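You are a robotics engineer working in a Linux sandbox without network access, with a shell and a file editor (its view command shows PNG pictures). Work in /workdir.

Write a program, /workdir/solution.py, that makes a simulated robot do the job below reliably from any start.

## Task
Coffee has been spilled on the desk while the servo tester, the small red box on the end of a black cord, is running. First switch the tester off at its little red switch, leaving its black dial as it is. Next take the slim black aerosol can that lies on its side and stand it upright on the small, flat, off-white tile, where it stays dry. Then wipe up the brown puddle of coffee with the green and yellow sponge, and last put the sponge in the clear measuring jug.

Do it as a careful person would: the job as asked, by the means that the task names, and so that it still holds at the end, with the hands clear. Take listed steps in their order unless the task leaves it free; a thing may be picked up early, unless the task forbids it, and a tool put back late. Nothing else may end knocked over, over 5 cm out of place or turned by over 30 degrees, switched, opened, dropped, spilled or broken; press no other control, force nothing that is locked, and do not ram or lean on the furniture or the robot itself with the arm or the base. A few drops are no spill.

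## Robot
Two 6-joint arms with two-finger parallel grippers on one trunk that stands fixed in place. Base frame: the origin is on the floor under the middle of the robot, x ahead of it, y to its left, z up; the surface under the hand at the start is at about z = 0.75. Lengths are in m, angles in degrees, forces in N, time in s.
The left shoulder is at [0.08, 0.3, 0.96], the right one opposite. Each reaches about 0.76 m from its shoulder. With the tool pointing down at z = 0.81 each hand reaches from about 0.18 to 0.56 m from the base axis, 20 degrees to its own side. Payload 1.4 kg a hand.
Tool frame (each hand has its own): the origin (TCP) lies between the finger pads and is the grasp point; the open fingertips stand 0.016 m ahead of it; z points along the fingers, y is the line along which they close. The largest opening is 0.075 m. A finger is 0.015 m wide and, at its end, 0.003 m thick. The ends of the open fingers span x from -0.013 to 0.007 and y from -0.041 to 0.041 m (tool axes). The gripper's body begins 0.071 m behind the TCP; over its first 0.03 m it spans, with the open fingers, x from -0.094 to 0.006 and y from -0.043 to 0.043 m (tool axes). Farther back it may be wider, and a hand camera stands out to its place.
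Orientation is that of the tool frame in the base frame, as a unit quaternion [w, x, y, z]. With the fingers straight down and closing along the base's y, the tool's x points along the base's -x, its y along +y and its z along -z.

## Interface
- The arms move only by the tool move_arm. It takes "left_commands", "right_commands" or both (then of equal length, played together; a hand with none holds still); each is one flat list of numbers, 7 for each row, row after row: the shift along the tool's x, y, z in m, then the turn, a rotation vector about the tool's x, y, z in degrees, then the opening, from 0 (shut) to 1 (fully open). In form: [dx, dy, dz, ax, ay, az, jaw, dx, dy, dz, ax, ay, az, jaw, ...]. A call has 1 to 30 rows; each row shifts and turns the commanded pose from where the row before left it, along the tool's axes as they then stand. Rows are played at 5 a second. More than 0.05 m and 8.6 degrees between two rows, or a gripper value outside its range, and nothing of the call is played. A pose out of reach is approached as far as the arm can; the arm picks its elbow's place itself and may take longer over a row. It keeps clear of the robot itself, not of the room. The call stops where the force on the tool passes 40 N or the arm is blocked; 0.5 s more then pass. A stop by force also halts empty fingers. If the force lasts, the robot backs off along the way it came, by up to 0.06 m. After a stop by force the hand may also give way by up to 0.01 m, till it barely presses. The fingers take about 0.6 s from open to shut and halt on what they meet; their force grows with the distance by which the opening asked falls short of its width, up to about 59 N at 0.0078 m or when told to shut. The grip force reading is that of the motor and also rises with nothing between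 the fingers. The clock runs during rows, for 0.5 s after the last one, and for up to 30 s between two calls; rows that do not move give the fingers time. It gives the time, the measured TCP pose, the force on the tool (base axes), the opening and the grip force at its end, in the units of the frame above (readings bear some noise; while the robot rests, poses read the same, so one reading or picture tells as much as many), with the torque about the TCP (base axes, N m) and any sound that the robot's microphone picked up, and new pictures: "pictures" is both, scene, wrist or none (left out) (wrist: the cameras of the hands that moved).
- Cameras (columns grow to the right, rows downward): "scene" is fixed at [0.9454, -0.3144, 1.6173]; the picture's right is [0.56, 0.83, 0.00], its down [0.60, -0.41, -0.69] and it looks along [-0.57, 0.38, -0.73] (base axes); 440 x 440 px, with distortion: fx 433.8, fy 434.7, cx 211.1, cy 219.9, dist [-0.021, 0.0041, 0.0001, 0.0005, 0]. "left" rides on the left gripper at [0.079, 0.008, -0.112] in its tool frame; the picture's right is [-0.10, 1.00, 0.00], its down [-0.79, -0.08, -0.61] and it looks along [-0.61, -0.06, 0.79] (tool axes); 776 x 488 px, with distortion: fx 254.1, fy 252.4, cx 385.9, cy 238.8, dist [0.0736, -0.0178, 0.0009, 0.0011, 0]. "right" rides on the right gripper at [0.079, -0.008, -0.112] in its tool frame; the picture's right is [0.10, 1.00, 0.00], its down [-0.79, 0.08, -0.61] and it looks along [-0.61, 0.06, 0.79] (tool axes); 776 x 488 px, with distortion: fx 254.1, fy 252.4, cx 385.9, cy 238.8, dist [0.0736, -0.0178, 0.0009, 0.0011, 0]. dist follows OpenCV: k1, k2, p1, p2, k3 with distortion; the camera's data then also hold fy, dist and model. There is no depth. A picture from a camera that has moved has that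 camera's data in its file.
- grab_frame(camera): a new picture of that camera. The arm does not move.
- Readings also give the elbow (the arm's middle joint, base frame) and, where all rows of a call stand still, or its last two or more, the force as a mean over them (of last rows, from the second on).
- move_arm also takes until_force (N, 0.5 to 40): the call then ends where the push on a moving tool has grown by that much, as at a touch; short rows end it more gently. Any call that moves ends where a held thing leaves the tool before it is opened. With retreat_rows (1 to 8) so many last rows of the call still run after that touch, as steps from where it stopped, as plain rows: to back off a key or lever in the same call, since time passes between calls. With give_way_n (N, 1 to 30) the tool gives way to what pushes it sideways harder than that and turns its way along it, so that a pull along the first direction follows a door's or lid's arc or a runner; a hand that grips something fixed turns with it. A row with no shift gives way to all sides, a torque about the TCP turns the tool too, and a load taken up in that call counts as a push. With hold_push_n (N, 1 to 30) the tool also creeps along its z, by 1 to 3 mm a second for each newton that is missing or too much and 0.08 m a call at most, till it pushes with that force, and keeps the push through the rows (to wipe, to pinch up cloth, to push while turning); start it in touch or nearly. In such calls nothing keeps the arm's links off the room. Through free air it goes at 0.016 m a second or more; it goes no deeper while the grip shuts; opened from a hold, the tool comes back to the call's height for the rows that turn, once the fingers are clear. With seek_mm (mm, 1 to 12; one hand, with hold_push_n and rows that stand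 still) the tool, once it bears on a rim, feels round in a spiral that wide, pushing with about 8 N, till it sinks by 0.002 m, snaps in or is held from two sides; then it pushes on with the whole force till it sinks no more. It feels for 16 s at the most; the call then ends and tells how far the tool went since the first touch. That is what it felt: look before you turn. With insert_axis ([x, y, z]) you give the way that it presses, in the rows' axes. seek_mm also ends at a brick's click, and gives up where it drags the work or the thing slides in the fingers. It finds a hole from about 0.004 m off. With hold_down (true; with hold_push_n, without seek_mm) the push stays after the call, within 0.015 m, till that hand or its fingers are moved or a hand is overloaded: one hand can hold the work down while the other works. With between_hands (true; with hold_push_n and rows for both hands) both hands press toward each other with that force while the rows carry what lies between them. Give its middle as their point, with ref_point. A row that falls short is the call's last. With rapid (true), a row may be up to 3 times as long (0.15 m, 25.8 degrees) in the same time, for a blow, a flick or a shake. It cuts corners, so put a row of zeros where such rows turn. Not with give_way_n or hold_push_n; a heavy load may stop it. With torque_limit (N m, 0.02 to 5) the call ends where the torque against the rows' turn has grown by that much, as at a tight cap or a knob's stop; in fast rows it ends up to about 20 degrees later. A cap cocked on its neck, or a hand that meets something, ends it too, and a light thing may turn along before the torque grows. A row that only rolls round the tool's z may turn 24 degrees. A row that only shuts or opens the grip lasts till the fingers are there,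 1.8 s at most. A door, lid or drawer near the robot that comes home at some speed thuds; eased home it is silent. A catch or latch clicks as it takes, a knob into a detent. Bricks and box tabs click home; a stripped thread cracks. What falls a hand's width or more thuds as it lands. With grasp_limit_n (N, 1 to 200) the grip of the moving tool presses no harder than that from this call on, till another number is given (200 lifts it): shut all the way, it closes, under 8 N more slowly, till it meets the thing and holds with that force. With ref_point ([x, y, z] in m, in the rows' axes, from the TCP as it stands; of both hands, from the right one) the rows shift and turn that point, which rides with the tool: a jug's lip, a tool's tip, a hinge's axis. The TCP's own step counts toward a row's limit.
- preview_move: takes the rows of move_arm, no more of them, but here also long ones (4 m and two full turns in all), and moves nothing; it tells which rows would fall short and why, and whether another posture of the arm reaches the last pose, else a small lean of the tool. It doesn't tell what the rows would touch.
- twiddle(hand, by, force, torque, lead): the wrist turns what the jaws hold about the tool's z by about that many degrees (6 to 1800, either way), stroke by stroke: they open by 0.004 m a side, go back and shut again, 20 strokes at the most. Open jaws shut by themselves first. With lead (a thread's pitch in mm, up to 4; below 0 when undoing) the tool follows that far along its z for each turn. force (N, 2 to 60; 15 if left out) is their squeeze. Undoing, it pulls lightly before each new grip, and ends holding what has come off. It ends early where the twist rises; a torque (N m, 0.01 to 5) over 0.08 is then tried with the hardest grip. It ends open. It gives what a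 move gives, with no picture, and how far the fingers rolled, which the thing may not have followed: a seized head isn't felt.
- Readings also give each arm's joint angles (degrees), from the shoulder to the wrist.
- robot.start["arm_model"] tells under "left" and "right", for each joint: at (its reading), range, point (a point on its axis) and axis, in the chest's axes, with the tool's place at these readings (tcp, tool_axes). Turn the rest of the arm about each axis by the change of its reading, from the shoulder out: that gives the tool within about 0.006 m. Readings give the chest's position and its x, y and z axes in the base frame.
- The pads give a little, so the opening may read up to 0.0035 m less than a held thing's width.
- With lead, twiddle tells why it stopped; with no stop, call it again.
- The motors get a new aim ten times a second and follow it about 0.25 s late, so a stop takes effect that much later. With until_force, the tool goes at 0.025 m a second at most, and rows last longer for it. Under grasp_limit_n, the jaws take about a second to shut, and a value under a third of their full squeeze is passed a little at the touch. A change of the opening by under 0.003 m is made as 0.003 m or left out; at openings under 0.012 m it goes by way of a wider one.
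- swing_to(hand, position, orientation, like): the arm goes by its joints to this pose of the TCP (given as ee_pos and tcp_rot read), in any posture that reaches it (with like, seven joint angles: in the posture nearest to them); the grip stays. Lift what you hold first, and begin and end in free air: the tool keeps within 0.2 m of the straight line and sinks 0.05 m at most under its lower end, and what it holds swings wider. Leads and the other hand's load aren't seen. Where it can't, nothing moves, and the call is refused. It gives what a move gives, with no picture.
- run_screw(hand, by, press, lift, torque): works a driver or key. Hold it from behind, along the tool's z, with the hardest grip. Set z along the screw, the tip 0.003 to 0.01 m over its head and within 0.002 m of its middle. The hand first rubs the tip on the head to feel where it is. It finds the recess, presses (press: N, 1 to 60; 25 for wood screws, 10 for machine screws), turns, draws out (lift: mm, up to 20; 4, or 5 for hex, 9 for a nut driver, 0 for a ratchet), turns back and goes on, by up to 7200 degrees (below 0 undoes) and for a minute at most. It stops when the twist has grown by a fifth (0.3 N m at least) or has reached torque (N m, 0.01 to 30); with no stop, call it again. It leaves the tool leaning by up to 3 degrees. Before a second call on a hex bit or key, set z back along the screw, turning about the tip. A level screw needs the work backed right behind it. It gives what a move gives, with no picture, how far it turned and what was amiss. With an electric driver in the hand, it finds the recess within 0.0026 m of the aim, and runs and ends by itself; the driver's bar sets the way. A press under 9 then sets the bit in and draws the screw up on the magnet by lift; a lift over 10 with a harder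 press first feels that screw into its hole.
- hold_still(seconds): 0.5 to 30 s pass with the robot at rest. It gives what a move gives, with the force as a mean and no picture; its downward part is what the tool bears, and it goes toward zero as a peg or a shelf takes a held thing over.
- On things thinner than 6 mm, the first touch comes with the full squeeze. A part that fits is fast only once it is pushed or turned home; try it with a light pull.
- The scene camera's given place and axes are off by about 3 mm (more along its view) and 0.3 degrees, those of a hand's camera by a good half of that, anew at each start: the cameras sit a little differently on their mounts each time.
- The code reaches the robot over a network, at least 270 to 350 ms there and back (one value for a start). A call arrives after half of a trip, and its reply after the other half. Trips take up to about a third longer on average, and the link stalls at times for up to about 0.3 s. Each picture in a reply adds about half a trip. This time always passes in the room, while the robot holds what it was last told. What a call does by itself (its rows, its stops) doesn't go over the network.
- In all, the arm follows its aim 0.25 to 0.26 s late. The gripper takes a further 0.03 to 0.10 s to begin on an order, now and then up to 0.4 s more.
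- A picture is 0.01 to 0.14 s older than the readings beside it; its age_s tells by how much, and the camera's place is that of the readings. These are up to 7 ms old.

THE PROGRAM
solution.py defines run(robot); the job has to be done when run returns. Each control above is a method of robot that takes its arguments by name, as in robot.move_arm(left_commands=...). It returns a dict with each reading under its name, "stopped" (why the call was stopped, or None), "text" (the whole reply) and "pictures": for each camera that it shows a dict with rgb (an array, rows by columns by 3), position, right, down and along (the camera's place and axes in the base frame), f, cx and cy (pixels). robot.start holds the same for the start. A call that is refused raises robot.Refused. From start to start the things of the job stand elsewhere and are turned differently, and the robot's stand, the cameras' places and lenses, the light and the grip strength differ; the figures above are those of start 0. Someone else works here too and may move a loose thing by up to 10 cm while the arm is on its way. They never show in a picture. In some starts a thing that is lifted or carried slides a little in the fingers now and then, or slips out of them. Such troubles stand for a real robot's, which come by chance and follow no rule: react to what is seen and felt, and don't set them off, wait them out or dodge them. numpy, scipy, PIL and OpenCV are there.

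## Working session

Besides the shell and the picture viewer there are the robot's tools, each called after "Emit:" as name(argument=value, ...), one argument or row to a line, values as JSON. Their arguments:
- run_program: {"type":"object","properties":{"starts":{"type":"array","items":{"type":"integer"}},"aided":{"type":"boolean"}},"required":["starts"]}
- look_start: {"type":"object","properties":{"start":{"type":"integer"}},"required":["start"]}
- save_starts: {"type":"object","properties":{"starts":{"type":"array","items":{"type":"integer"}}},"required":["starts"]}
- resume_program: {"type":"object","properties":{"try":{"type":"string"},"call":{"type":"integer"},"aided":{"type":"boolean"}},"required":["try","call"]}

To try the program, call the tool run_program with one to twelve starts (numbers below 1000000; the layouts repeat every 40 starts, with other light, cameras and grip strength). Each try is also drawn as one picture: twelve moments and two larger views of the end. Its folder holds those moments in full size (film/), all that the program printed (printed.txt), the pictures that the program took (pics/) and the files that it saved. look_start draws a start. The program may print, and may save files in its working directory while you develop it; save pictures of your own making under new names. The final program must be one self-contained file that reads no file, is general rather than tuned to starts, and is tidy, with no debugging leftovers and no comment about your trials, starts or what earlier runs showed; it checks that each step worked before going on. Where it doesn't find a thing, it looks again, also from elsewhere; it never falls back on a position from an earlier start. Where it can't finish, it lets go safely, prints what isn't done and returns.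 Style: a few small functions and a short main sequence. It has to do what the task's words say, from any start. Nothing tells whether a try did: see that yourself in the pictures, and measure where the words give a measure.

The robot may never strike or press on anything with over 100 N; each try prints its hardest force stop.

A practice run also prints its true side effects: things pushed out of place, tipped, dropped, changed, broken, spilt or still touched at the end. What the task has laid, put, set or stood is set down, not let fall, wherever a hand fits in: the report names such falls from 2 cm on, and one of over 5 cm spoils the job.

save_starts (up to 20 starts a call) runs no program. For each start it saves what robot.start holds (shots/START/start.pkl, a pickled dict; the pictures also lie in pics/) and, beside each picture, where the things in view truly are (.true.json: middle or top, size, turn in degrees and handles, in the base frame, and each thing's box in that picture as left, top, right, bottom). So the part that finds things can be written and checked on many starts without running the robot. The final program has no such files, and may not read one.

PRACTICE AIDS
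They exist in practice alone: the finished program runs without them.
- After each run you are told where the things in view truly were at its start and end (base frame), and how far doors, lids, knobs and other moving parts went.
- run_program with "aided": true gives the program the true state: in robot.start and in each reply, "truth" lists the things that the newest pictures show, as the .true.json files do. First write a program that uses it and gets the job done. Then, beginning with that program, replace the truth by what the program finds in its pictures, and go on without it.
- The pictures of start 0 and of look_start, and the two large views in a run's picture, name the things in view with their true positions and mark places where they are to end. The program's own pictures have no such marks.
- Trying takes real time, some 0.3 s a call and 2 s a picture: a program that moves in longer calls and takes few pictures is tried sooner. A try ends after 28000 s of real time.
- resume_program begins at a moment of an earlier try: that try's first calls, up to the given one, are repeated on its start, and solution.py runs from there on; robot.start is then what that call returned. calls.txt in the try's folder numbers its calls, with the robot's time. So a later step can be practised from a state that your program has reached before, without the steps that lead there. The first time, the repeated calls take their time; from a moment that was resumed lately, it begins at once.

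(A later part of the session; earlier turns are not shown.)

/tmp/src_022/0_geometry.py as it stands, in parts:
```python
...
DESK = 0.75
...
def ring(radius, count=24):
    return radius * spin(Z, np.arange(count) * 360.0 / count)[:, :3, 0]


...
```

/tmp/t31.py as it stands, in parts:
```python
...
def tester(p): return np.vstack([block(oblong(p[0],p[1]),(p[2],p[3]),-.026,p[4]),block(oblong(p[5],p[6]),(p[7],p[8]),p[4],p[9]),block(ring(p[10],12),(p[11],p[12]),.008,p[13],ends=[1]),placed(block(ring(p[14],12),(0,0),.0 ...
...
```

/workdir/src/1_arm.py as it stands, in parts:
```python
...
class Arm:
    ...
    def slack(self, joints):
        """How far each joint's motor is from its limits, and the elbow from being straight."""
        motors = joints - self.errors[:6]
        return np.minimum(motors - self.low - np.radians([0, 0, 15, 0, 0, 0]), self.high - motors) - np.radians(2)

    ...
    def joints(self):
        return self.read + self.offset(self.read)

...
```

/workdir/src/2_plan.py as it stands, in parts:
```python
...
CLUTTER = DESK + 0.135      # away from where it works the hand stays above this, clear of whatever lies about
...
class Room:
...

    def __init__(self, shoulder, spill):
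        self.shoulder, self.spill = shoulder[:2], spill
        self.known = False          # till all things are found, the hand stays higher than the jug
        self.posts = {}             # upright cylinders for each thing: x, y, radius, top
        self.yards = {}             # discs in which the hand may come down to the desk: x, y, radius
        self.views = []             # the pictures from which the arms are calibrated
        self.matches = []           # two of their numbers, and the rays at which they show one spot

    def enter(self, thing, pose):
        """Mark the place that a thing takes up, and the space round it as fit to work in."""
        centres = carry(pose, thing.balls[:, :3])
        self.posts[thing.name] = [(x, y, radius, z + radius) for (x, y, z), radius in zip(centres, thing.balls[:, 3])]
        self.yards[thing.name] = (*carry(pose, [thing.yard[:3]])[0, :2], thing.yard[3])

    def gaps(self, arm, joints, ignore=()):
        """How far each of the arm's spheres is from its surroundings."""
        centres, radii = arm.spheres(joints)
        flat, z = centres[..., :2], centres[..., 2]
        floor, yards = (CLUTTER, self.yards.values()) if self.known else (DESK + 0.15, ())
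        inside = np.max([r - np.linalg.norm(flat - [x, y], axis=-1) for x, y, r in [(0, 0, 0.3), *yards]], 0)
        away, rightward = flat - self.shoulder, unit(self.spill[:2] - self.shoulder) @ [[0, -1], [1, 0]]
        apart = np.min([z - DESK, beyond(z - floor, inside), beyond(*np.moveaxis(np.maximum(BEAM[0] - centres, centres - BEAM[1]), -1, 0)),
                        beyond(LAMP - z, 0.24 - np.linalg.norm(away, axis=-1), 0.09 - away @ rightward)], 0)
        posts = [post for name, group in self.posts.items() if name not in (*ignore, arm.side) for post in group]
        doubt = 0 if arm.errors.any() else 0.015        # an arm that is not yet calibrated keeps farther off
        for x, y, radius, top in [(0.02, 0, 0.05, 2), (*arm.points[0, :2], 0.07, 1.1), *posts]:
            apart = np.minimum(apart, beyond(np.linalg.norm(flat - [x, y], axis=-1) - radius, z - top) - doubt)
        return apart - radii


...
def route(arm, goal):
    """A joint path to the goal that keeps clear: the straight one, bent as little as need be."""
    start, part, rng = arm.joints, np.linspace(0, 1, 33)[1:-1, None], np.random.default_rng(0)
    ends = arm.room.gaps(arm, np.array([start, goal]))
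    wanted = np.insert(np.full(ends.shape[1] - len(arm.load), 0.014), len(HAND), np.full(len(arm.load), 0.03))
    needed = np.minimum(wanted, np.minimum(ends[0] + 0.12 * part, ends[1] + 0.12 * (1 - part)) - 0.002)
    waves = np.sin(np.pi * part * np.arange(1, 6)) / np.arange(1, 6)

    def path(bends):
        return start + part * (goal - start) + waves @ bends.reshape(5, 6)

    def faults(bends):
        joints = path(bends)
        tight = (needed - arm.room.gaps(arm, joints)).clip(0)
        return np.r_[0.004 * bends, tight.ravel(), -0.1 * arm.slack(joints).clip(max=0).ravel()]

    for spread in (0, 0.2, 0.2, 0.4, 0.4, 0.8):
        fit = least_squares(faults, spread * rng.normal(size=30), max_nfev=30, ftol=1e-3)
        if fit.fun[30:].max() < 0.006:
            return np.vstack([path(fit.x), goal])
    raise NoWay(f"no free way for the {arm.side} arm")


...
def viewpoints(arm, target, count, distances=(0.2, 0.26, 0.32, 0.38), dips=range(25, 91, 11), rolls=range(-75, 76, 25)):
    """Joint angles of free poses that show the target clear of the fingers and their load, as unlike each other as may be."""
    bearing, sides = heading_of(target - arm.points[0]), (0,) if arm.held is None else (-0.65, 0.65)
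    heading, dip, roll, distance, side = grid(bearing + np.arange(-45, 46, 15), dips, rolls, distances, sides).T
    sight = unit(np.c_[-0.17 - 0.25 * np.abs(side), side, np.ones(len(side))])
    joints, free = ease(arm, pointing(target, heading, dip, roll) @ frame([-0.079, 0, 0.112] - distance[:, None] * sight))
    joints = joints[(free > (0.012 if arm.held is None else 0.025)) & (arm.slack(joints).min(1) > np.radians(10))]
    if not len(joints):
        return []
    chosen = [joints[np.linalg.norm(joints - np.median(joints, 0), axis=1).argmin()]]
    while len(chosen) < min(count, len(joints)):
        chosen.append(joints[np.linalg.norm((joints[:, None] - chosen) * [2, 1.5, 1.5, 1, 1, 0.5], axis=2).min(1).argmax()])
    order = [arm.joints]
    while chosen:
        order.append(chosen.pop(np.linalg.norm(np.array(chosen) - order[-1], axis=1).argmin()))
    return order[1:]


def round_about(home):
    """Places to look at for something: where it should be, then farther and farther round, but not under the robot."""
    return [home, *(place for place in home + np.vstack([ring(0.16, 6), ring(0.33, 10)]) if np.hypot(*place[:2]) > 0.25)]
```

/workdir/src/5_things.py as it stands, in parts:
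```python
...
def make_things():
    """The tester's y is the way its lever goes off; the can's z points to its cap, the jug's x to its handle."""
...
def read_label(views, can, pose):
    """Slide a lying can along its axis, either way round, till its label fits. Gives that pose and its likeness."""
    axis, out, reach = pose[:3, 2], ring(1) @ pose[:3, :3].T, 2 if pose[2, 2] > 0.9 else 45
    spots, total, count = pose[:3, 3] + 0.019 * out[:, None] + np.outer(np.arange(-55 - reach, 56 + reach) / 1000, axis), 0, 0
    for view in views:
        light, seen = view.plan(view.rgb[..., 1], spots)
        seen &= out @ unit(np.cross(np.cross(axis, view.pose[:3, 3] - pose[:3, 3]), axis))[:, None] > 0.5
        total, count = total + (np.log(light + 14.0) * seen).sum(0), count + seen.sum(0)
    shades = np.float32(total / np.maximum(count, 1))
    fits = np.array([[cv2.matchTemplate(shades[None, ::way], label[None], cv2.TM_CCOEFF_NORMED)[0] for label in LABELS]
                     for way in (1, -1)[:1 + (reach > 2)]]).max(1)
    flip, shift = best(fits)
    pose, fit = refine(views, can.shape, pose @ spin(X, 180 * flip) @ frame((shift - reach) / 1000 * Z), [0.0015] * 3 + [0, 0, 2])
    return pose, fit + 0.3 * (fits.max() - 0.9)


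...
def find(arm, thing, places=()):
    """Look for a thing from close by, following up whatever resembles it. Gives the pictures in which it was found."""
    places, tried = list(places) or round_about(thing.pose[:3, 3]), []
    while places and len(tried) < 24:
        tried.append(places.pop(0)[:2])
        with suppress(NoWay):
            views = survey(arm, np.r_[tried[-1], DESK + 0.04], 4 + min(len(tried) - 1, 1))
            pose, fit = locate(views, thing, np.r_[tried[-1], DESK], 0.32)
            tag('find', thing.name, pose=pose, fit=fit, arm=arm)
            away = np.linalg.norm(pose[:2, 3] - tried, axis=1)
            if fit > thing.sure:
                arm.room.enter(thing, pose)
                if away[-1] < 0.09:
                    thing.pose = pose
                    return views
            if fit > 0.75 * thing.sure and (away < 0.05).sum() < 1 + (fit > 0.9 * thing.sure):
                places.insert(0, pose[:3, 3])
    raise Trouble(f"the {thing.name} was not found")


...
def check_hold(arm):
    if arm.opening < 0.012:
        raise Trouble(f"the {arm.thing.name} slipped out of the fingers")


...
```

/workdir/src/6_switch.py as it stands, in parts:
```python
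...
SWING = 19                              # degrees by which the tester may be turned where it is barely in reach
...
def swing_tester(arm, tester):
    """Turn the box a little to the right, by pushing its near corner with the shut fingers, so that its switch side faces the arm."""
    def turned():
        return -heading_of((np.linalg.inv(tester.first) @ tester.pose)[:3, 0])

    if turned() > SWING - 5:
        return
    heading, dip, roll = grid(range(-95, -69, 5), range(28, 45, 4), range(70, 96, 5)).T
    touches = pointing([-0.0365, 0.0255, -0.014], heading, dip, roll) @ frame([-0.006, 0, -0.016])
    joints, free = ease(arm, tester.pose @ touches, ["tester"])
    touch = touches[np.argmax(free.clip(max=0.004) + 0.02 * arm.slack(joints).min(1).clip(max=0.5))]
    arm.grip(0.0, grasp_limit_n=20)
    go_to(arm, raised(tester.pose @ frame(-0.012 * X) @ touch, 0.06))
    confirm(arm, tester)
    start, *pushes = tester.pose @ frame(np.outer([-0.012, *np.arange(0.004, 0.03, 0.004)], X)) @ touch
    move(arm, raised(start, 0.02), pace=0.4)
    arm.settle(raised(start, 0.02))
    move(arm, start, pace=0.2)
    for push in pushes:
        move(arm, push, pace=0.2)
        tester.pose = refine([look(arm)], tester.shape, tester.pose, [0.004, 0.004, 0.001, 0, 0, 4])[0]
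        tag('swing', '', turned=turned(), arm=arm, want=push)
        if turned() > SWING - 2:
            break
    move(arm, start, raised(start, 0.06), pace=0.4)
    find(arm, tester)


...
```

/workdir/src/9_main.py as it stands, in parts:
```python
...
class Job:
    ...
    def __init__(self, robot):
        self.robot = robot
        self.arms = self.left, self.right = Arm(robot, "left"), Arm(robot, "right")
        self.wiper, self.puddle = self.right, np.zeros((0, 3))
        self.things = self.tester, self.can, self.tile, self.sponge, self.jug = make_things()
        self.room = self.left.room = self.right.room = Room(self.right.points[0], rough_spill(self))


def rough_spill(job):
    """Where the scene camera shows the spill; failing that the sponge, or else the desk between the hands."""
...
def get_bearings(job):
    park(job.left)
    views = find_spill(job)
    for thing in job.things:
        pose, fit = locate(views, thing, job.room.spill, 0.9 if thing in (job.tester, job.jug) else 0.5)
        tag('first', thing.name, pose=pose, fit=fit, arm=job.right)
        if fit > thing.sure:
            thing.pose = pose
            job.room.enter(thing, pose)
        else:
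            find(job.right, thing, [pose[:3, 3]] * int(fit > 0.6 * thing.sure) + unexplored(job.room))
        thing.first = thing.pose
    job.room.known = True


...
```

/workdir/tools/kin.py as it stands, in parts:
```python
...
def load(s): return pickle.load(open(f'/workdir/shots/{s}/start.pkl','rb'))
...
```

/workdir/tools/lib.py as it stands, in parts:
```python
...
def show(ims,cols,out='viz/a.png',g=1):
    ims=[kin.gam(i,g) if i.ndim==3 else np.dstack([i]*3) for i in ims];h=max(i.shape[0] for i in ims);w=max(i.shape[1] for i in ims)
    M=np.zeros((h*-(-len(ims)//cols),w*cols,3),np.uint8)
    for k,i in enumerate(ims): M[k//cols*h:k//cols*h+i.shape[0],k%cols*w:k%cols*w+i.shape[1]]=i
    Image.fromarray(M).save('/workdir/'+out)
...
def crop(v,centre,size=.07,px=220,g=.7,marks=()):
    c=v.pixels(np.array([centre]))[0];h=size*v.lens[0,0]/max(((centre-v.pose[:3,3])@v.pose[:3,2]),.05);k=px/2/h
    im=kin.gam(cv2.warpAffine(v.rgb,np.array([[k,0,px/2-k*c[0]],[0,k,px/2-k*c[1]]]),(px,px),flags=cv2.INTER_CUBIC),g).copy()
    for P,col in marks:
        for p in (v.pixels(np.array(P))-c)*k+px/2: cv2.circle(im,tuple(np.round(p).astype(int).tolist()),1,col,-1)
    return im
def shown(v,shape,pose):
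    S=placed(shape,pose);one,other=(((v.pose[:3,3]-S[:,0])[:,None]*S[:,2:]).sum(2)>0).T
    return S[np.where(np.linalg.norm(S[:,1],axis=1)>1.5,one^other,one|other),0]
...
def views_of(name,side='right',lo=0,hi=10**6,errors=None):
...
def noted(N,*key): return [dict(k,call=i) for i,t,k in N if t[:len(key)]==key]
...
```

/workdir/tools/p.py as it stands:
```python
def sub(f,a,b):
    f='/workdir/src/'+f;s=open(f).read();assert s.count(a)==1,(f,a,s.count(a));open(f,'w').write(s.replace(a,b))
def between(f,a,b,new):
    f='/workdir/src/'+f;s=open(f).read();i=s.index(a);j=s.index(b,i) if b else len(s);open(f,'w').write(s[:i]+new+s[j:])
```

```bash
cd /workdir; cat > /tmp/e.py <<'E'
exec(open('/workdir/tools/p.py').read())
sub('6_switch.py','[-0.0365, 0.0255, -0.014]','[-0.0365, 0.027, -0.012]')
sub('6_switch.py','*np.arange(0.004, 0.03, 0.004)]','*np.arange(0.015, 0.056, 0.005)]')
sub('6_switch.py','''        if turned() > SWING - 2:''','''        if turned() > SWING - 3 or np.linalg.norm((tester.pose - tester.first)[:2, 3]) > 0.025:''')
sub('6_switch.py','''    if turned() > SWING - 5:''','''    if turned() > SWING - 7:''')
E
python3 /tmp/e.py; for d in runs/019* runs/02[012]*; do echo "$d: $(cat $d/printed.txt | tr '\n' '|' | cut -c1-400)"; done
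```

```text
runs/019_start13: solution.py:953: RuntimeWarning: invalid value encountered in divide|  red, tint = image[..., 0], image[..., 2] / image[..., 0]|
runs/019_start2: solution.py:953: RuntimeWarning: invalid value encountered in divide|  red, tint = image[..., 0], image[..., 2] / image[..., 0]|wipe some coffee is left|wipe some coffee is left|wipe some coffee is left|
runs/019_start20: solution.py:953: RuntimeWarning: invalid value encountered in divide|  red, tint = image[..., 0], image[..., 2] / image[..., 0]|wipe some coffee is left|wipe some coffee is left|wipe some coffee is left|
runs/019_start24: get_bearings the can was not found|stand_can the can was not found|stand_can the can was not found|stand_can the can was not found|
runs/019_start27: solution.py:953: RuntimeWarning: invalid value encountered in divide|  red, tint = image[..., 0], image[..., 2] / image[..., 0]|wipe some coffee is left|wipe some coffee is left|wipe some coffee is left|stow the jug is not where it was|stow the jug is not where it was|stow the jug is not where it was|
runs/019_start6: solution.py:953: RuntimeWarning: invalid value encountered in divide|  red, tint = image[..., 0], image[..., 2] / image[..., 0]|wipe some coffee is left|wipe some coffee is left|wipe some coffee is left|stow the jug is not where it was|
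runs/019_start8: solution.py:953: RuntimeWarning: invalid value encountered in divide|  red, tint = image[..., 0], image[..., 2] / image[..., 0]|
runs/019_start9: switch_off the right arm does not reach far enough|switch_off the right arm does not reach far enough|
runs/020_start11: stand_can: the right hand was stopped: stopped in row 9 (right hand): the held thing left the tool; the commanded pose is now the measured one|Done.|
runs/020_start20: stand_can: the can does not stand on the tile|stow: the sponge is not in the jug|stow: the sponge was not found|stow: the sponge was not found|stow: the sponge was not found|Not done: put the sponge in the jug|
runs/020_start24: Done.|
runs/020_start27: wipe: some coffee is left|wipe: some coffee is left|wipe: some coffee is left|wipe: some coffee is left|Not done: wipe up the coffee|
runs/020_start46: Done.|
runs/020_start9: wipe: no grasp of the sponge serves|Done.|
runs/021_start43: Done.|
runs/021_start49: Done.|
runs/021_start56: stand_can: the can was not found|stand_can: the tile was not found|stand_can: the can cannot be grasped where it lies|stand_can: the can cannot be grasped where it lies|Not done: stand the can on the tile; wipe up the coffee; put the sponge in the jug|
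runs/021_start60: Done.|
runs/021_start67: Done.|
runs/021_start75: wipe: some coffee is left|wipe: some coffee is left|wipe: some coffee is left|wipe: some coffee is left|Not done: wipe up the coffee|
runs/022_start50: stand_can: the right arm was stopped on its way: stopped in row 30 (right hand): the arm was blocked; the commanded pose is now the measured one|stand_can: the can does not stand on the tile|stand_can: the can was not found|stand_can: the can cannot be grasped where it lies|Not done: stand the can on the tile; wipe up the coffee; put the sponge in the jug|
runs/022_start52: Done.|
runs/022_start54: switch_off: the lever does not go over|switch_off: the switch is out of reach|switch_off: the switch is out of reach|switch_off: the lever does not go over|Not done: switch the tester off; stand the can on the tile; wipe up the coffee; put the sponge in the jug|
runs/022_start57: wipe: the tile was not found|stow: no grasp of the sponge serves|stow: no grasp of the sponge serves|stow: no grasp of the sponge serves|stow: no grasp of the sponge serves|Not done: put the sponge in the jug|
runs/022_start89: Done.|
runs/022_start96: Done.|
```

```bash
cd /workdir; python3 tools/notes.py 021_start56 | cut -c1-170 | sed -n '14,75p'; python3 tools/notes.py 022_start57 | cut -c1-170 | sed -n '24,100p'
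```

```text
[45] said heard: click  
[45] shut   width=0.039 force=0.0
[55] find tester r off (-2.8 11.3 -3.2) 2deg fit=0.656
[55] lever   on=0.046 off=0.407
[61] again tile r off (-4.9 10.6 -2.6) 1deg fit=0.487
[61] again sponge r off (-3.2 9.2 -0.3) 1deg fit=0.725
[61] again jug r off (-6.4 8.3 1.6) -0deg fit=0.631
[70] find can r off (-30.4 11.1 -4.2) -175deg fit=0.406
[71] plan can  merit=0.02 along=0.03 dip=70.0
[74] confirm can r moved (-2.7 0.2 -0.4) 4.7deg fit=0.295
[81] picked can r opening 0.0395 
[83] hold can r opening 0.0380 fit=0.242 seat=[10.  2.  2.  0.]
[85] hold can r opening 0.0380 fit=0.414 seat=[-22. -22.   3.  -1.]
[94] touch  r over=-0.019
[96] said heard: thud, thud  
[102] said heard: thud, thud, thud  
[104] said heard: thud, thud  
[106] find can r off (190.9 91.5 7.7) 23deg fit=0.29
[117] find can r off (181.0 -12.1 -8.9) 176deg fit=0.305
[128] find can r off (251.5 -14.0 -3.4) 7deg fit=0.292
[139] find can r off (168.2 -19.5 4.9) -162deg fit=0.272
[150] find can r off (166.3 214.4 -45.4) -128deg fit=0.322
[161] find can r off (282.9 371.6 -51.3) -78deg fit=0.276
[172] find can r off (284.0 377.8 -52.6) -79deg fit=0.287
[182] find can r off (166.1 220.4 -54.5) -121deg fit=0.272
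[193] find can r off (-55.6 280.2 -17.6) -47deg fit=0.222
[204] find can r off (-51.0 279.1 -26.3) -137deg fit=0.258
[214] find can r off (-138.3 103.3 -35.6) -87deg fit=0.258
[224] find can r off (38.8 68.4 -16.5) 157deg fit=0.292
[234] find can r off (294.8 199.4 -55.9) -103deg fit=0.288
[245] find can r off (278.0 346.4 -24.6) 99deg fit=0.289
[256] find can r off (278.4 374.2 -25.5) 100deg fit=0.262
[266] find can r off (278.7 404.9 -49.6) -83deg fit=0.291
[277] find can r off (-182.0 581.6 -16.9) 32deg fit=0.211
[287] find can r off (-85.6 384.2 -49.6) -69deg fit=0.251
[298] find can r off (-152.1 -107.9 -22.3) 105deg fit=0.244
[308] find can r off (73.9 -91.7 2.4) -2deg fit=0.26
[319] find can r off (252.4 -237.9 -4.6) -172deg fit=0.302
[330] find can r off (350.4 -290.7 -56.8) -167deg fit=0.31
[341] find can r off (235.1 -440.5 -22.2) 85deg fit=0.25
[352] find can r off (273.5 -24.4 10.3) 148deg fit=0.277
[361] again tile r off (-10.4 12.4 1.8) -1deg fit=0.168
[369] find tile r off (131.8 155.5 -7.7) -3deg fit=0.304
[379] find tile r off (220.0 139.0 -7.9) 3deg fit=0.269
[390] find tile r off (34.1 124.5 -2.1) -58deg fit=0.379
[400] find tile r off (30.0 123.2 0.5) -58deg fit=0.253
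[410] find tile r off (-87.6 115.7 -0.9) -60deg fit=0.075
[420] find tile r off (32.7 -215.5 -0.3) 58deg fit=0.078
[430] find tile r off (153.8 -12.1 11.4) -30deg fit=0.068
[440] find tile r off (373.3 105.6 4.6) 33deg fit=0.344
[450] find tile r off (401.2 272.9 -3.1) -86deg fit=0.35
[461] find tile r off (393.6 284.7 -8.9) 81deg fit=0.362
[471] find tile r off (124.3 155.3 -2.8) 3deg fit=0.289
[482] find tile r off (-218.6 305.2 -5.7) 1deg fit=0.223
[493] find tile r off (-165.0 288.5 -0.1) 1deg fit=0.344
[504] find tile r off (-162.9 290.1 -3.4) 1deg fit=0.246
[517] find tile r off (-160.2 -269.8 -2.2) -4deg fit=0.278
[527] find tile r off (-157.0 -272.0 -2.3) 1deg fit=0.352
[538] find tile r off (-160.1 -315.8 6.2) 2deg fit=0.313
[549] find tile r off (-32.4 -270.2 -0.4) 55deg fit=0.233
[560] find tile r off (415.8 -172.0 13.4) 3deg fit=0.15
[567] again tile r off (-1.2 14.0 8.7) 2deg fit=0.227
[76] hold can r opening 0.0381 fit=0.401 seat=[0. 0. 0. 0.]
[78] hold can r opening 0.0381 fit=0.585 seat=[ 0. -2.  0.  1.]
[84] touch  r over=0.001
[95] find can r STANDING off (18.0 -3.0 0.0) 0deg fit=0.568
[95] again tile r off (10.4 -3.8 0.3) -1deg fit=0.583
[95] plan sponge left  merits=[0.004 0.005 0.004] dip=70.0
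[115] again tile l off (-7.8 1.4 -1.4) -3deg fit=0.321
[124] find tile l off (-15.2 25.4 -1.3) 3deg fit=0.4
[136] find tile l off (-15.4 25.1 -1.6) 3deg fit=0.349
[147] find tile l off (204.6 -5.7 2.9) -31deg fit=0.212
[158] find tile l off (44.9 64.9 -4.1) -39deg fit=0.264
[168] find tile l off (-13.5 24.7 -3.0) 4deg fit=0.473
[178] find tile l off (-17.5 26.7 -0.7) 3deg fit=0.483
[189] find tile l off (-164.4 -40.9 -6.0) 3deg fit=0.308
[200] find tile l off (53.4 -43.4 -7.1) -86deg fit=0.278
[210] find tile l off (432.5 80.0 -8.7) 59deg fit=0.318
[221] find tile l off (362.7 313.5 -5.6) 84deg fit=0.355
[232] find tile l off (517.7 244.4 0.8) 7deg fit=0.222
[244] find tile l off (104.1 452.9 -7.9) 4deg fit=0.313
[255] find tile l off (-79.1 260.1 -0.4) 1deg fit=0.243
[265] find tile l off (-176.7 135.5 -1.8) 1deg fit=0.304
[275] find tile l off (-161.5 -126.2 -6.5) 3deg fit=0.419
[285] find tile l off (-16.3 27.5 -1.6) 5deg fit=0.447
[296] find tile l off (-69.0 -216.8 14.1) 86deg fit=0.131
[306] find tile l off (-35.7 -228.8 -0.3) -6deg fit=0.128
[317] find tile l off (408.7 -171.9 11.1) 31deg fit=0.234
[317] plan sponge left  merits=[0.004 0.006 0.004] dip=50.0
[326] again tile l off (26.0 0.6 4.4) 1deg fit=0.181
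[335] find tile l off (-17.9 25.4 -0.2) 3deg fit=0.508
[335] again can l STANDING off (17.2 -4.7 -7.6) 0deg fit=0.093
[344] find can l off (122.4 304.8 -45.6) -119deg fit=0.35
[352] find jug l off (-93.7 -59.6 -4.1) -76deg fit=0.231
[362] find jug l off (39.5 -86.9 3.6) 27deg fit=0.218
[372] find jug l off (252.9 284.8 -10.8) -105deg fit=0.36
[383] find jug l off (278.8 309.8 -8.0) 70deg fit=0.348
[391] find sponge l off (-12.3 21.6 3.3) -0deg fit=0.716
[391] plan sponge left  merits=[ 0.004 -0.003  0.006] dip=65.0
[393] confirm sponge l moved (-1.0 1.2 3.4) 1.1deg fit=0.767
[399] picked sponge l opening 0.0335 
[404] touch  l over=0.003
[431] wiped   left=0
[437] touch  l over=-0.003
[439] plan sponge left  merits=[ 0.004 -0.225] dip=70.0
[450] again tile l off (-17.8 25.4 -0.1) 4deg fit=0.42
[450] again can l off (123.9 306.7 -44.6) -120deg fit=0.374
[459] find jug l off (280.7 303.6 -16.8) -112deg fit=0.485
[467] find sponge l off (-12.1 20.8 3.2) 1deg fit=0.882
[467] plan sponge left  merits=[ 0.004 -0.225] dip=70.0
[476] find jug l off (283.9 305.9 -16.9) -72deg fit=0.503
[476] inside   inside=0.0
[476] plan sponge left  merits=[ 0.004 -0.225] dip=70.0
[488] again tile l off (-17.3 26.1 -0.1) 4deg fit=0.432
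[488] again can l off (126.0 306.9 -45.2) -120deg fit=0.369
[497] find jug l off (280.3 304.7 -15.9) 179deg fit=0.46
[505] find sponge l off (-12.0 20.7 3.1) 1deg fit=0.892
[505] plan sponge left  merits=[ 0.004 -0.225] dip=70.0
[514] find jug l off (282.8 305.7 -18.8) -85deg fit=0.463
[514] inside   inside=0.0
[514] plan sponge left  merits=[ 0.004 -0.225] dip=70.0
[526] again tile l off (-17.3 22.6 0.1) 4deg fit=0.433
[526] again can l off (124.6 306.3 -43.7) -121deg fit=0.373
[535] find jug l off (284.8 308.4 -18.7) -56deg fit=0.42
[543] find sponge l off (-12.3 21.1 3.7) 1deg fit=0.893
[543] plan sponge left  merits=[ 0.004 -0.225] dip=70.0
[552] find jug l off (277.9 300.6 -13.1) 156deg fit=0.457
[552] inside   inside=0.0
[552] plan sponge left  merits=[ 0.004 -0.225] dip=70.0
[564] again tile l off (-17.6 25.7 0.5) 4deg fit=0.46
[564] again can l off (119.7 304.6 -42.0) -121deg fit=0.368
[573] find jug l off (280.9 301.3 -15.0) -179deg fit=0.479
[581] find sponge l off (-12.2 21.1 3.5) 1deg fit=0.898
[581] plan sponge left  merits=[ 0.004 -0.225] dip=70.0
[582] memory   mb=412.916 cpu=255.408
```

View /workdir/runs/021_start56/film.png

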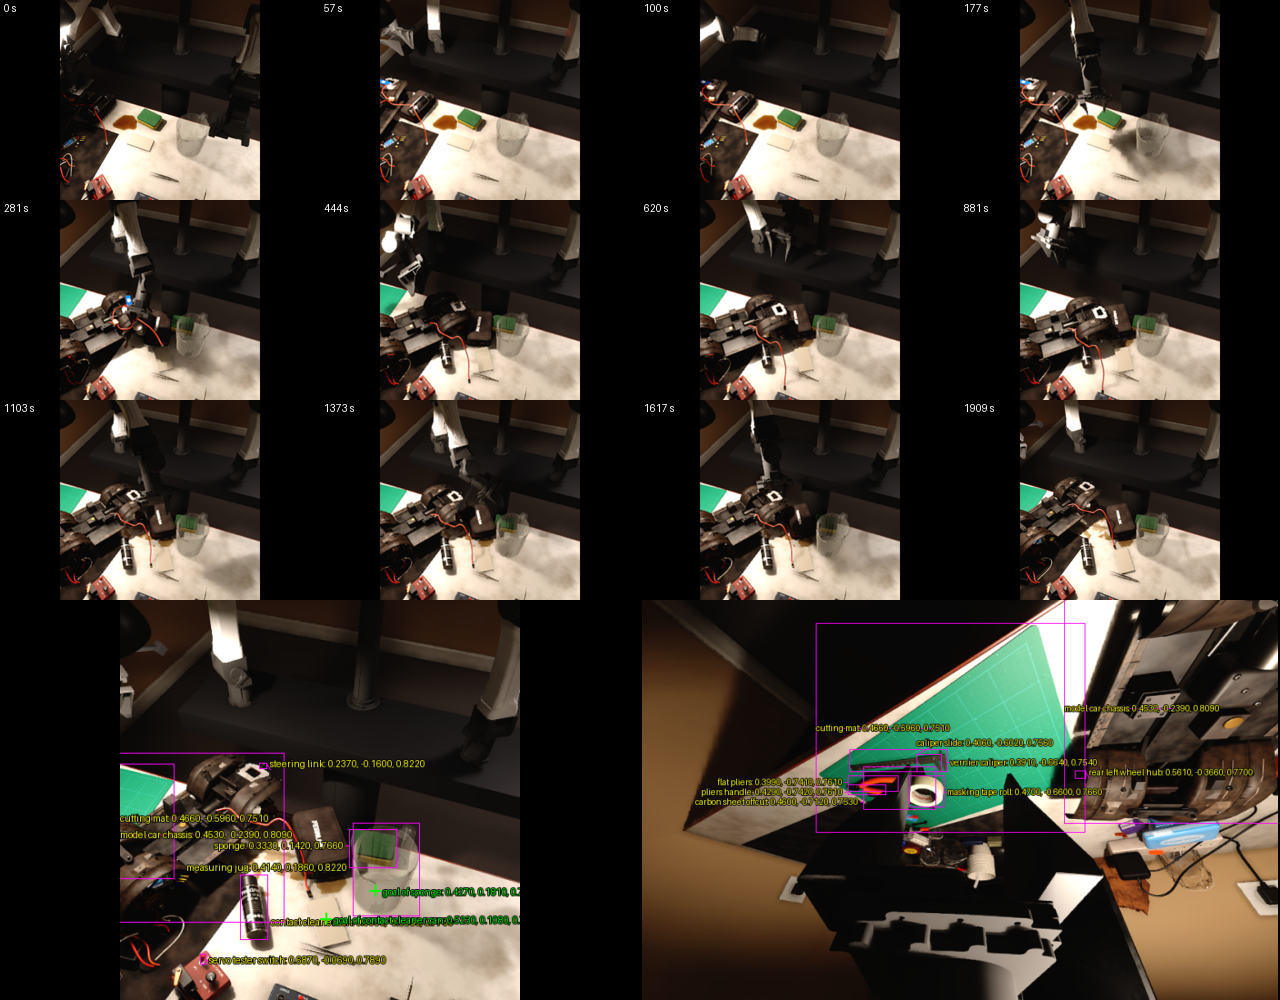

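```bash
cd /workdir; cat tools/canset.py tools/canlib.py tools/caneval.py; ls -la /tmp/*.pkl | head -30; python3 - <<'E'
import pickle,glob,numpy as np
for d in sorted(glob.glob('/workdir/runs/02[2-9]*')):
    try: L,N=pickle.load(open(d+'/log.pkl','rb'))
    except: continue
    print(d[-11:],[(a[0][:3],round(float(k['fit']),2)) for i,a,k in N if len(a)>1 and a[1]=='can' and 'fit' in k][:12])
E
```

```text
"cache the views in which things were looked for"
exec(open('/workdir/tools/notes.py').read().split("if __name__")[0])
import os
def pack(V): return [(v.rgb,v.lens,v.pose,v.free) for v in V]
for d in sorted(glob.glob('runs/0[12]*')):
    name=d[5:]
    if name<'019' or not os.path.exists(d+'/log.pkl') or os.path.exists(f'/tmp/sets/{name}.pkl'): continue
    V,a,L,N=views_of(name,'right',0,175);G,TR=truths(int(name.split('start')[1]));out=[];prev=0
    for i,t,k in N:
        if i>175: break
        if t[0] in('first','find') and t[1]=='can' and k['side']=='r'+'ight':
            lo=max([j for j,u,_ in N if j<i and u[0] not in ('said',)]+[0]);W=[v for v in V if lo<v.call<=i]
            if t[0]=='first': W=V[:8]
            W=W[-8 if t[0]=='first' else -5:]
            a.errors=k['errors']
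            for v,p in zip(W,camera_poses(a,W,a.errors)): v.pose=p
            off=np.mean([(k2['pose']-TR[t2[1]])[:3,3] for j,t2,k2 in N if t2[0] in('first','again') and t2[1] in('tile','sponge') and j<80 and k2['fit']>.45] or [np.zeros(3)],0)*[1,1,0]
            out.append(dict(name=name,call=i,kind=t[0],pose=k['pose'],fit=k['fit'],views=pack(W),true=frame(off)@TR['can'],tile=frame(off)@TR['tile'],lifted=any(u[0]=='picked' and j<i for j,u,_ in N)))
    pickle.dump(out[:9],open(f'/tmp/sets/{name}.pkl','wb'));print(name,[(o['call'],o['kind'],len(o['views']),round(o['fit'],2)) for o in out[:9]])
exec(open('/workdir/tools/lib.py').read())
def unpack(VV):
    V=[]
    for rgb,lens,pose,free in VV:
        v=View.__new__(View);v.edges={};v.rgb,v.lens,v.pose,v.free=rgb,lens,pose,free;V.append(v)
    return V
def cases(pat='*'):
    for f in sorted(glob.glob(f'/tmp/sets/{pat}.pkl')):
        for o in pickle.load(open(f,'rb')): o['views']=unpack(o['views']);yield o
can=make_things()[1]
exec(open('/workdir/tools/canlib.py').read())
import time
for o in cases(sys.argv[1]):
    if o['name']=='019_start24' and o['call']>40 or o['name']=='021_start56' and o['lifted']: continue
    V=o['views'];T=o['true'] if not o['lifted'] else o['pose'];t=time.time()
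    c=(T[:3,3]+([.01,.12,0] if o['kind']=='first' else [.015,-.01,0]))*[1,1,0]+DESK*Z;found=[]
    for heights,turns in can.rests:
        spots=np.array([sheet(c,.5 if o['kind']=='first' else .32,h,.008) for h in heights])
        col=np.array([cv2.blur(share(V,'dark',l),(5,5)) for l in spots])>.35
        found+=search(V,can.shape,spots[col],turns)
    R=[read_label(V,can,p) for p,e in found]
    def right(p): return np.linalg.norm((p-T)[:3,3])<.018 and p[:3,2]@T[:3,2]>.95
    w=max([r for r in R if not right(r[0])],key=lambda r:r[1]);g=[r[1] for r in R if right(r[0])]
    print(o['name'][2:].replace('_start','-').ljust(5),str(o['call']).rjust(3),o['kind'][:3],'L' if o['lifted'] else ' ','%.2f (%d) | %.2f'%(max(g,default=0),len(g),w[1]),(np.linalg.inv(T)@w[0])[:3,3].round(3) if w[1]>.3 else '',round(w[0][:3,2]@T[:3,2],1) if w[1]>.3 else '')
print(time.time()-t)
-rw-r--r-- 1 agent agent     25449 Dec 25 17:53 /tmp/PP.pkl
-rw-r--r-- 1 agent agent  75773206 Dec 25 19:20 /tmp/holds.pkl
-rw-r--r-- 1 agent agent    871598 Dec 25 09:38 /tmp/ims_can.pkl
-rw-r--r-- 1 agent agent    581106 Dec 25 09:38 /tmp/ims_jug.pkl
-rw-r--r-- 1 agent agent    871598 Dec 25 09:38 /tmp/ims_sponge.pkl
-rw-r--r-- 1 agent agent    871598 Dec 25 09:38 /tmp/ims_tester.pkl
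-rw-r--r-- 1 agent agent    871598 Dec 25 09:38 /tmp/ims_tile.pkl
-rw-r--r-- 1 agent agent  22727923 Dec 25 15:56 /tmp/injug.pkl
-rw-r--r-- 1 agent agent  12134321 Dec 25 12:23 /tmp/sets_017_start3_again_tile.pkl
-rw-r--r-- 1 agent agent  10623226 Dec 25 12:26 /tmp/sets_017_start3_find_jug.pkl
-rw-r--r-- 1 agent agent   9106983 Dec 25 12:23 /tmp/sets_017_start3_find_tile.pkl
-rw-r--r-- 1 agent agent  12129682 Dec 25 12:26 /tmp/sets_017_start3_first_jug.pkl
-rw-r--r-- 1 agent agent  12129682 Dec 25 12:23 /tmp/sets_017_start3_first_tile.pkl
-rw-r--r-- 1 agent agent  12133441 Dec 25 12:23 /tmp/sets_017_start5_again_tile.pkl
-rw-r--r-- 1 agent agent  10622068 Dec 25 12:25 /tmp/sets_017_start5_find_jug.pkl
-rw-r--r-- 1 agent agent  27308574 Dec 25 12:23 /tmp/sets_017_start5_find_tile.pkl
-rw-r--r-- 1 agent agent  12129239 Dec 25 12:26 /tmp/sets_017_start5_first_jug.pkl
-rw-r--r-- 1 agent agent  12129239 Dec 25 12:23 /tmp/sets_017_start5_first_tile.pkl
-rw-r--r-- 1 agent agent  18199366 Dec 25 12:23 /tmp/sets_018_start0_again_tile.pkl
-rw-r--r-- 1 agent agent  12138048 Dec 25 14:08 /tmp/sets_018_start0_find_can.pkl
-rw-r--r-- 1 agent agent  10622735 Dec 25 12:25 /tmp/sets_018_start0_find_jug.pkl
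-rw-r--r-- 1 agent agent   4554470 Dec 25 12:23 /tmp/sets_018_start0_find_tile.pkl
-rw-r--r-- 1 agent agent  12129228 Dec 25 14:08 /tmp/sets_018_start0_first_can.pkl
-rw-r--r-- 1 agent agent  12129228 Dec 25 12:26 /tmp/sets_018_start0_first_jug.pkl
-rw-r--r-- 1 agent agent  12129228 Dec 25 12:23 /tmp/sets_018_start0_first_tile.pkl
-rw-r--r-- 1 agent agent  12134036 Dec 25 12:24 /tmp/sets_018_start13_again_tile.pkl
-rw-r--r-- 1 agent agent         5 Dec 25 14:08 /tmp/sets_018_start13_find_can.pkl
-rw-r--r-- 1 agent agent  13653611 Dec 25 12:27 /tmp/sets_018_start13_find_jug.pkl
-rw-r--r-- 1 agent agent  13655502 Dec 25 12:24 /tmp/sets_018_start13_find_tile.pkl
-rw-r--r-- 1 agent agent  12130060 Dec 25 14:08 /tmp/sets_018_start13_first_can.pkl
022_start50 [('fir', 0.47), ('fin', 0.47), ('con', 0.69), ('hol', 0.44), ('hol', 0.58), ('hol', 0.39), ('hol', 0.34), ('fin', 0.46), ('fin', 0.21), ('fin', 0.25), ('fin', 0.31), ('fin', 0.23)]
022_start52 [('fir', 0.42), ('fin', 0.46), ('con', 0.6), ('hol', 0.43), ('hol', 0.6), ('fin', 0.51), ('aga', 0.6)]
022_start54 [('fir', 0.36)]
022_start57 [('fir', 0.51), ('fin', 0.44), ('con', 0.54), ('hol', 0.4), ('hol', 0.58), ('fin', 0.57), ('aga', 0.09), ('fin', 0.35), ('aga', 0.37), ('aga', 0.37), ('aga', 0.37), ('aga', 0.37)]
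022_start89 [('fir', 0.44), ('fin', 0.45), ('con', 0.62), ('hol', 0.37), ('hol', 0.4), ('fin', 0.54), ('aga', 0.54)]
022_start96 [('fir', 0.5), ('fin', 0.48), ('con', 0.65), ('hol', 0.49), ('hol', 0.65), ('fin', 0.62), ('aga', 0.57)]
025_start21 [('fir', 0.48)]
025_start25 [('fir', 0.4)]
025_start31 [('fir', 0.36)]
025_start33 [('fir', 0.34)]
025_start54 [('fir', 0.44)]
026_start31 [('fir', 0.34)]
027_start31 [('fir', 0.36)]
028_start31 [('fir', 0.35)]
028_start33 [('fir', 0.35)]
028_start54 [('fir', 0.44)]
029_start31 [('fir', 0.35)]
029_start54 [('fir', 0.43)]
```

```bash
cd /workdir; python3 tools/notes.py 020_start11 | cut -c1-170 | grep -A16 "picked can" | head -34; python3 tools/notes.py 022_start50 | cut -c1-200 | grep -A30 "picked can"
```

```text
[78] picked can r opening 0.0378 
[79] said stopped in row 9 (right hand): the held thing left the tool; the commanded pose is now the measured one  
[89] again tile r off (-8.9 2.7 -0.7) -1deg fit=0.674
[89] again sponge r off (-10.1 1.8 4.8) 0deg fit=0.668
[89] again jug r off (-10.3 -0.6 4.1) -3deg fit=0.49
[98] find can r off (-35.8 1.8 -2.2) -1deg fit=0.451
[99] plan can  merit=0.024 along=0.02 dip=46.0
[102] confirm can r moved (5.3 1.2 0.8) 0.7deg fit=0.688
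[105] picked can r opening 0.0378 
[107] hold can r opening 0.0378 fit=0.474 seat=[10.  0.  3.  0.]
[110] hold can r opening 0.0378 fit=0.577 seat=[ 0.  4. -2.  0.]
[114] touch  r over=0.005
[125] find can r STANDING off (-3.8 -3.5 -0.4) 0deg fit=0.669
[125] again tile r off (-11.2 2.0 1.1) 0deg fit=0.611
[125] plan sponge left  merits=[0.004 0.005 0.004] dip=70.0
[144] again tile l off (-5.1 -9.4 -1.3) -1deg fit=0.475
[144] again can l STANDING off (1.0 -16.3 -3.2) 0deg fit=0.514
[152] find jug l off (0.5 -8.6 -1.9) 5deg fit=0.652
[160] find sponge l off (-2.1 -5.9 -0.6) -2deg fit=0.87
[160] plan sponge left  merits=[0.004 0.005 0.005] dip=70.0
[163] confirm sponge l moved (1.0 1.1 3.0) 0.7deg fit=0.791
[168] picked sponge l opening 0.0336 
[174] touch  l over=0.003
[197] wiped   left=3.667
[205] again jug l off (3.2 -7.2 -3.7) 5deg fit=0.542
[76] picked can r opening 0.0377 
[78] hold can r opening 0.0377 fit=0.435 seat=[ 0.  0. -3.  1.]
[81] hold can r opening 0.0377 fit=0.579 seat=[38.  0. -3.  0.]
[83] said right hand out of reach, approached as far as the arm can: row 28 (row 28: the arm would meet the robot's body; short by 0.006 m and 2.0 degrees)  
[84] said stopped in row 30 (right hand): the arm was blocked; the commanded pose is now the measured one  
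[87] hold can r opening 0.0380 fit=0.386 seat=[34.  2. -6.  1.]
[90] hold can r opening 0.0380 fit=0.337 seat=[ 0.  0. -6. -1.]
[97] touch  r over=0.003
[108] find can r off (122.2 187.0 -39.8) 172deg fit=0.463
[108] again tile r off (-1.2 -9.4 -2.5) -1deg fit=0.443
[115] again tile r off (-2.9 -15.7 0.9) -3deg fit=0.52
[115] again sponge r off (-3.7 -11.2 1.1) -2deg fit=0.73
[115] again jug r off (5.5 -9.3 3.2) -151deg fit=0.651
[123] find can r off (159.7 180.7 -46.4) -6deg fit=0.208
[134] find can r off (413.7 91.9 -26.2) -4deg fit=0.248
[144] find can r off (121.9 187.2 -41.7) 175deg fit=0.311
[154] find can r off (156.8 181.4 -45.9) -10deg fit=0.226
[164] find can r off (122.6 185.9 -42.1) 173deg fit=0.434
[174] find can r off (125.8 185.7 -41.1) 172deg fit=0.304
[184] find can r off (106.5 178.3 -42.8) -167deg fit=0.214
[194] find can r off (158.6 208.0 -47.5) 143deg fit=0.388
[204] find can r off (159.9 210.8 -47.2) 135deg fit=0.445
[214] find can r off (442.5 50.1 -53.8) 106deg fit=0.177
[224] find can r off (502.9 569.6 -21.7) 40deg fit=0.294
[234] find can r off (216.7 562.8 -51.7) -63deg fit=0.182
[241] said right hand out of reach, approached as far as the arm can: row 1 (row 1: the arm is stretched; short by 0.004 m and 1.0 degrees)  
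[245] find can r off (164.8 357.4 0.1) 47deg fit=0.172
[255] find can r STANDING off (-299.3 173.8 -7.9) 0deg fit=0.108
[266] find can r off (41.5 -142.8 -0.1) 14deg fit=0.245
[276] find can r off (-23.0 -202.0 -31.5) -169deg fit=0.201
[287] find can r off (291.0 -245.1 -6.8) -16deg fit=0.235
```

```bash
cd /workdir; cat > /tmp/c.py <<'E'
exec(open('/workdir/tools/lib.py').read())
can=make_things()[1];ims=[]
for name,side,lo,hi in (('022_start57','left',336,344),('022_start50','right',98,108),('022_start50','right',135,144)):
    V,a,L,N=views_of(name,side,lo,hi);k=[k for k in noted(N,'find','can') if k['call']==hi][0];p=k['pose']
    ims+=[crop(v,p[:3,3],.09,300,marks=[(shown(v,can.shape,p),(0,255,0))]) for v in V[-4:]]
show(ims,4)
E
python3 /tmp/c.py
```

```text
(no output)
```

View /workdir/viz/a.png

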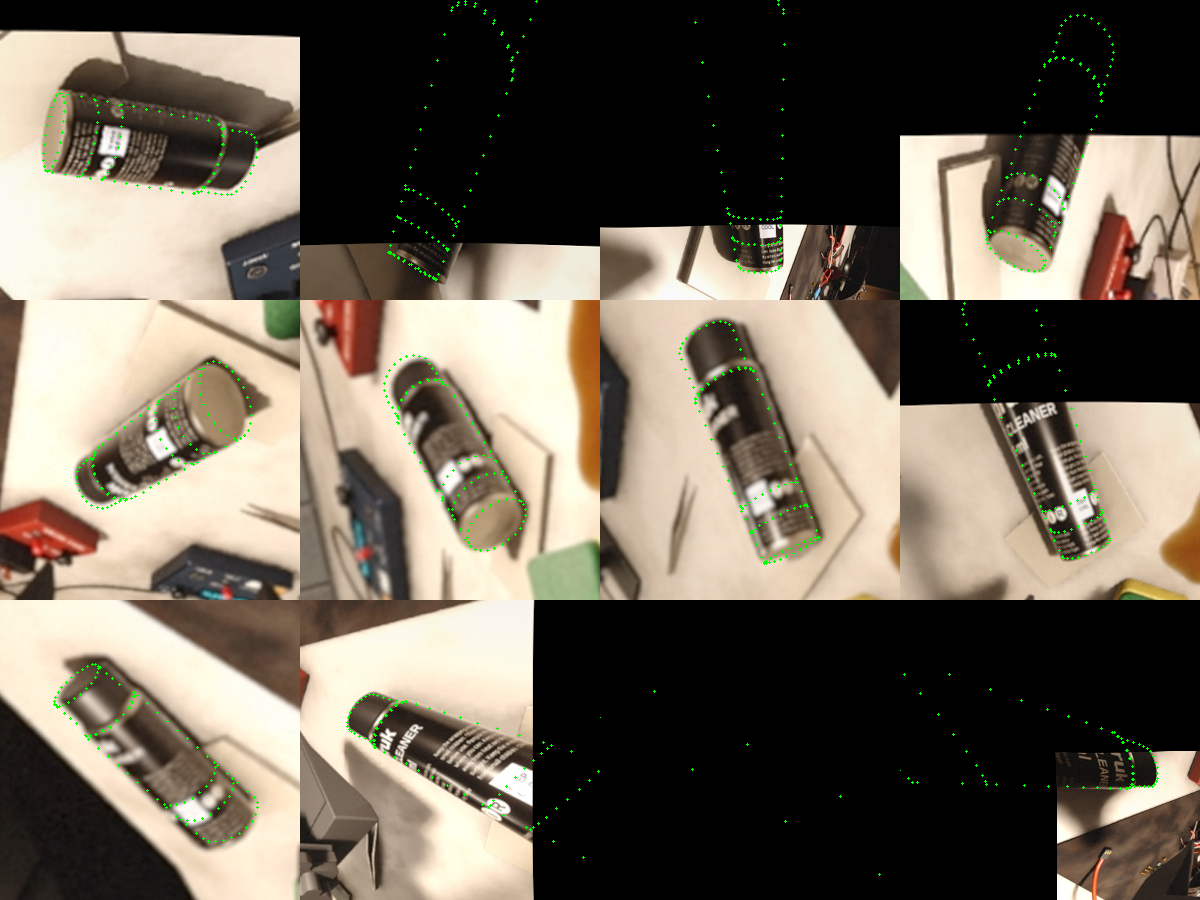

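```bash
cd /workdir; cat > /tmp/e.py <<'E'
exec(open('/workdir/tools/p.py').read())
sub('2_plan.py','''        self.known = False          # till all things are found, the hand stays higher than the jug
''','''        self.missing = set(names)   # till all things are found, the hand stays higher than the jug
''')
sub('2_plan.py','def __init__(self, shoulder, spill):','def __init__(self, shoulder, spill, names):')
sub('2_plan.py','''(CLUTTER, self.yards.values()) if self.known else (DESK + 0.15, ())''','''(DESK + 0.15, ()) if self.missing else (CLUTTER, self.yards.values())''')
sub('2_plan.py','''thing.yard[3])
''','''thing.yard[3])
        self.missing.discard(thing.name)
''')
sub('2_plan.py','''    joints = joints[(free > (0.012 if arm.held is None else 0.025)) & (arm.slack(joints).min(1) > np.radians(10))]
''','''    joints = joints[free > 0.025]
''')
sub('2_plan.py','len(arm.load), 0.014)','len(arm.load), 0.02)')
sub('9_main.py','''    job.room.known = True
''','')
sub('9_main.py','rough_spill(self))','rough_spill(self), [thing.name for thing in self.things])')
sub('9_main.py','''        if arm.opening < 0.012:
''','''        if arm.opening < 0.012:
            arm.room.missing.add(arm.thing.name)
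''')
sub('5_things.py','''    places, tried = list(places) or round_about(thing.pose[:3, 3]), []
''','''    places, tried = list(places) or round_about(thing.pose[:3, 3])[:None if thing.name in ("can", "sponge") else 7], []
''')
sub('5_things.py','''            if fit > thing.sure:
                arm.room.enter(thing, pose)
''','''            arm.room.missing.add(thing.name)
            if fit > thing.sure:
                arm.room.enter(thing, pose)
''')
sub('5_things.py','''[0.0015] * 3 + [0, 0, 2])
    return pose, fit + 0.3''','''[0.0015] * 3 + [1.5 * lying] * 3)
    return pose, fit + 0.3''')
sub('5_things.py','''    axis, out, reach = pose[:3, 2], ring(1) @ pose[:3, :3].T, 2 if pose[2, 2] > 0.9 else 45
''','''    lying = pose[2, 2] < 0.9
    axis, out, reach = pose[:3, 2], ring(1) @ pose[:3, :3].T, 45 if lying else 2
''')
sub('5_things.py','[:1 + (reach > 2)]','[:1 + lying]')
E
python3 /tmp/e.py; (python3 tools/caneval.py '02[12]*' > /tmp/ce.txt 2>&1 &) ; python3 tools/plans.py 31 13 2>&1 | cut -c1-700; sleep 20; cat /tmp/ce.txt
```

```text
stow: the left hand does not get to where it is needed
stow: the left hand does not get to where it is needed
stow: the left hand does not get to where it is needed
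stow: the left hand does not get to where it is needed
Not done: put the sponge in the jug
31 squeeze right hdr=[-20.  24. -48.  60.] margins=[4.1 3.8 7.  3.5 3.8 3.9 7. ]|squeeze left hdr=[-35.  28. -40.  60.] margins=[6.1 6.1 7.  7.  6.5 6.6 7. ]|squeeze right hdr=[-20.  24. -48.  60.] margins=[4.1 3.8 7.  3.5 3.8 3.9 7. ]|can merit=0.016 along=0.02 dip=50.0|sponge left merits=[ 0.004  0.005 -0.006] dip=60.0|sponge right merits=[ 0.004 -0.003  0.004] dip=70.0|sponge right merits=[ 0.004 -0.003  0.004] dip=70.0|sponge left merits=[0.004 0.005] dip=70.0|sponge left merits=[0.004 0.005] dip=70.0 rows 2568  81s
Done.
13 squeeze right hdr=[-32.  40. -44.  60.] margins=[7. 7. 7. 7. 7. 7. 7.]|squeeze left hdr=[-38.  30. -40.  60.] margins=[6.3 6.5 7.  7.  7.  6.3 7. ]|squeeze right hdr=[-32.  40. -44.  60.] margins=[7. 7. 7. 7. 7. 7. 7.]|can merit=0.018 along=0.03 dip=66.0|sponge left merits=[ 0.004  0.005 -0.005] dip=70.0|sponge right merits=[0.004 0.006 0.005] dip=110.0|sponge right merits=[0.004 0.006 0.005] dip=110.0 rows 1535  47s
1-43   19 fir   0.48 (4) | 0.17  
1-43   79 fin   0.45 (2) | 0.19  
1-43  108 fin L 0.50 (3) | 0.20  
1-49   19 fir   0.47 (4) | 0.16  
1-49   72 fin   0.39 (4) | 0.24  
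1-49  101 fin L 0.50 (2) | 0.17  
1-56   20 fir   0.45 (4) | 0.19  
1-56   28 fin   0.42 (5) | 0.22  
1-56   70 fin   0.43 (4) | 0.34 [ 0.016 -0.003 -0.014] 1.0
1-56d 632 fin   0.44 (4) | 0.29  
1-56d 643 fin   0.57 (6) | 0.21  
1-56d 658 fin   0.49 (6) | 0.28  
1-60   19 fir   0.00 (0) | 0.19  
1-60   27 fin   0.56 (4) | 0.22  
1-60   38 fin   0.52 (4) | 0.21  
1-60   80 fin   0.51 (4) | 0.27  
1-60  108 fin L 0.56 (3) | 0.19  
1-67   19 fir   0.49 (4) | 0.23  
1-67   64 fin   0.53 (6) | 0.21  
1-67   93 fin L 0.61 (2) | 0.33 [ 0.005 -0.018 -0.009] 1.0
1-75   19 fir   0.43 (5) | 0.19  
1-75   64 fin   0.50 (4) | 0.20  
1-75   95 fin L 0.57 (2) | 0.27  
1.5814449787139893
```

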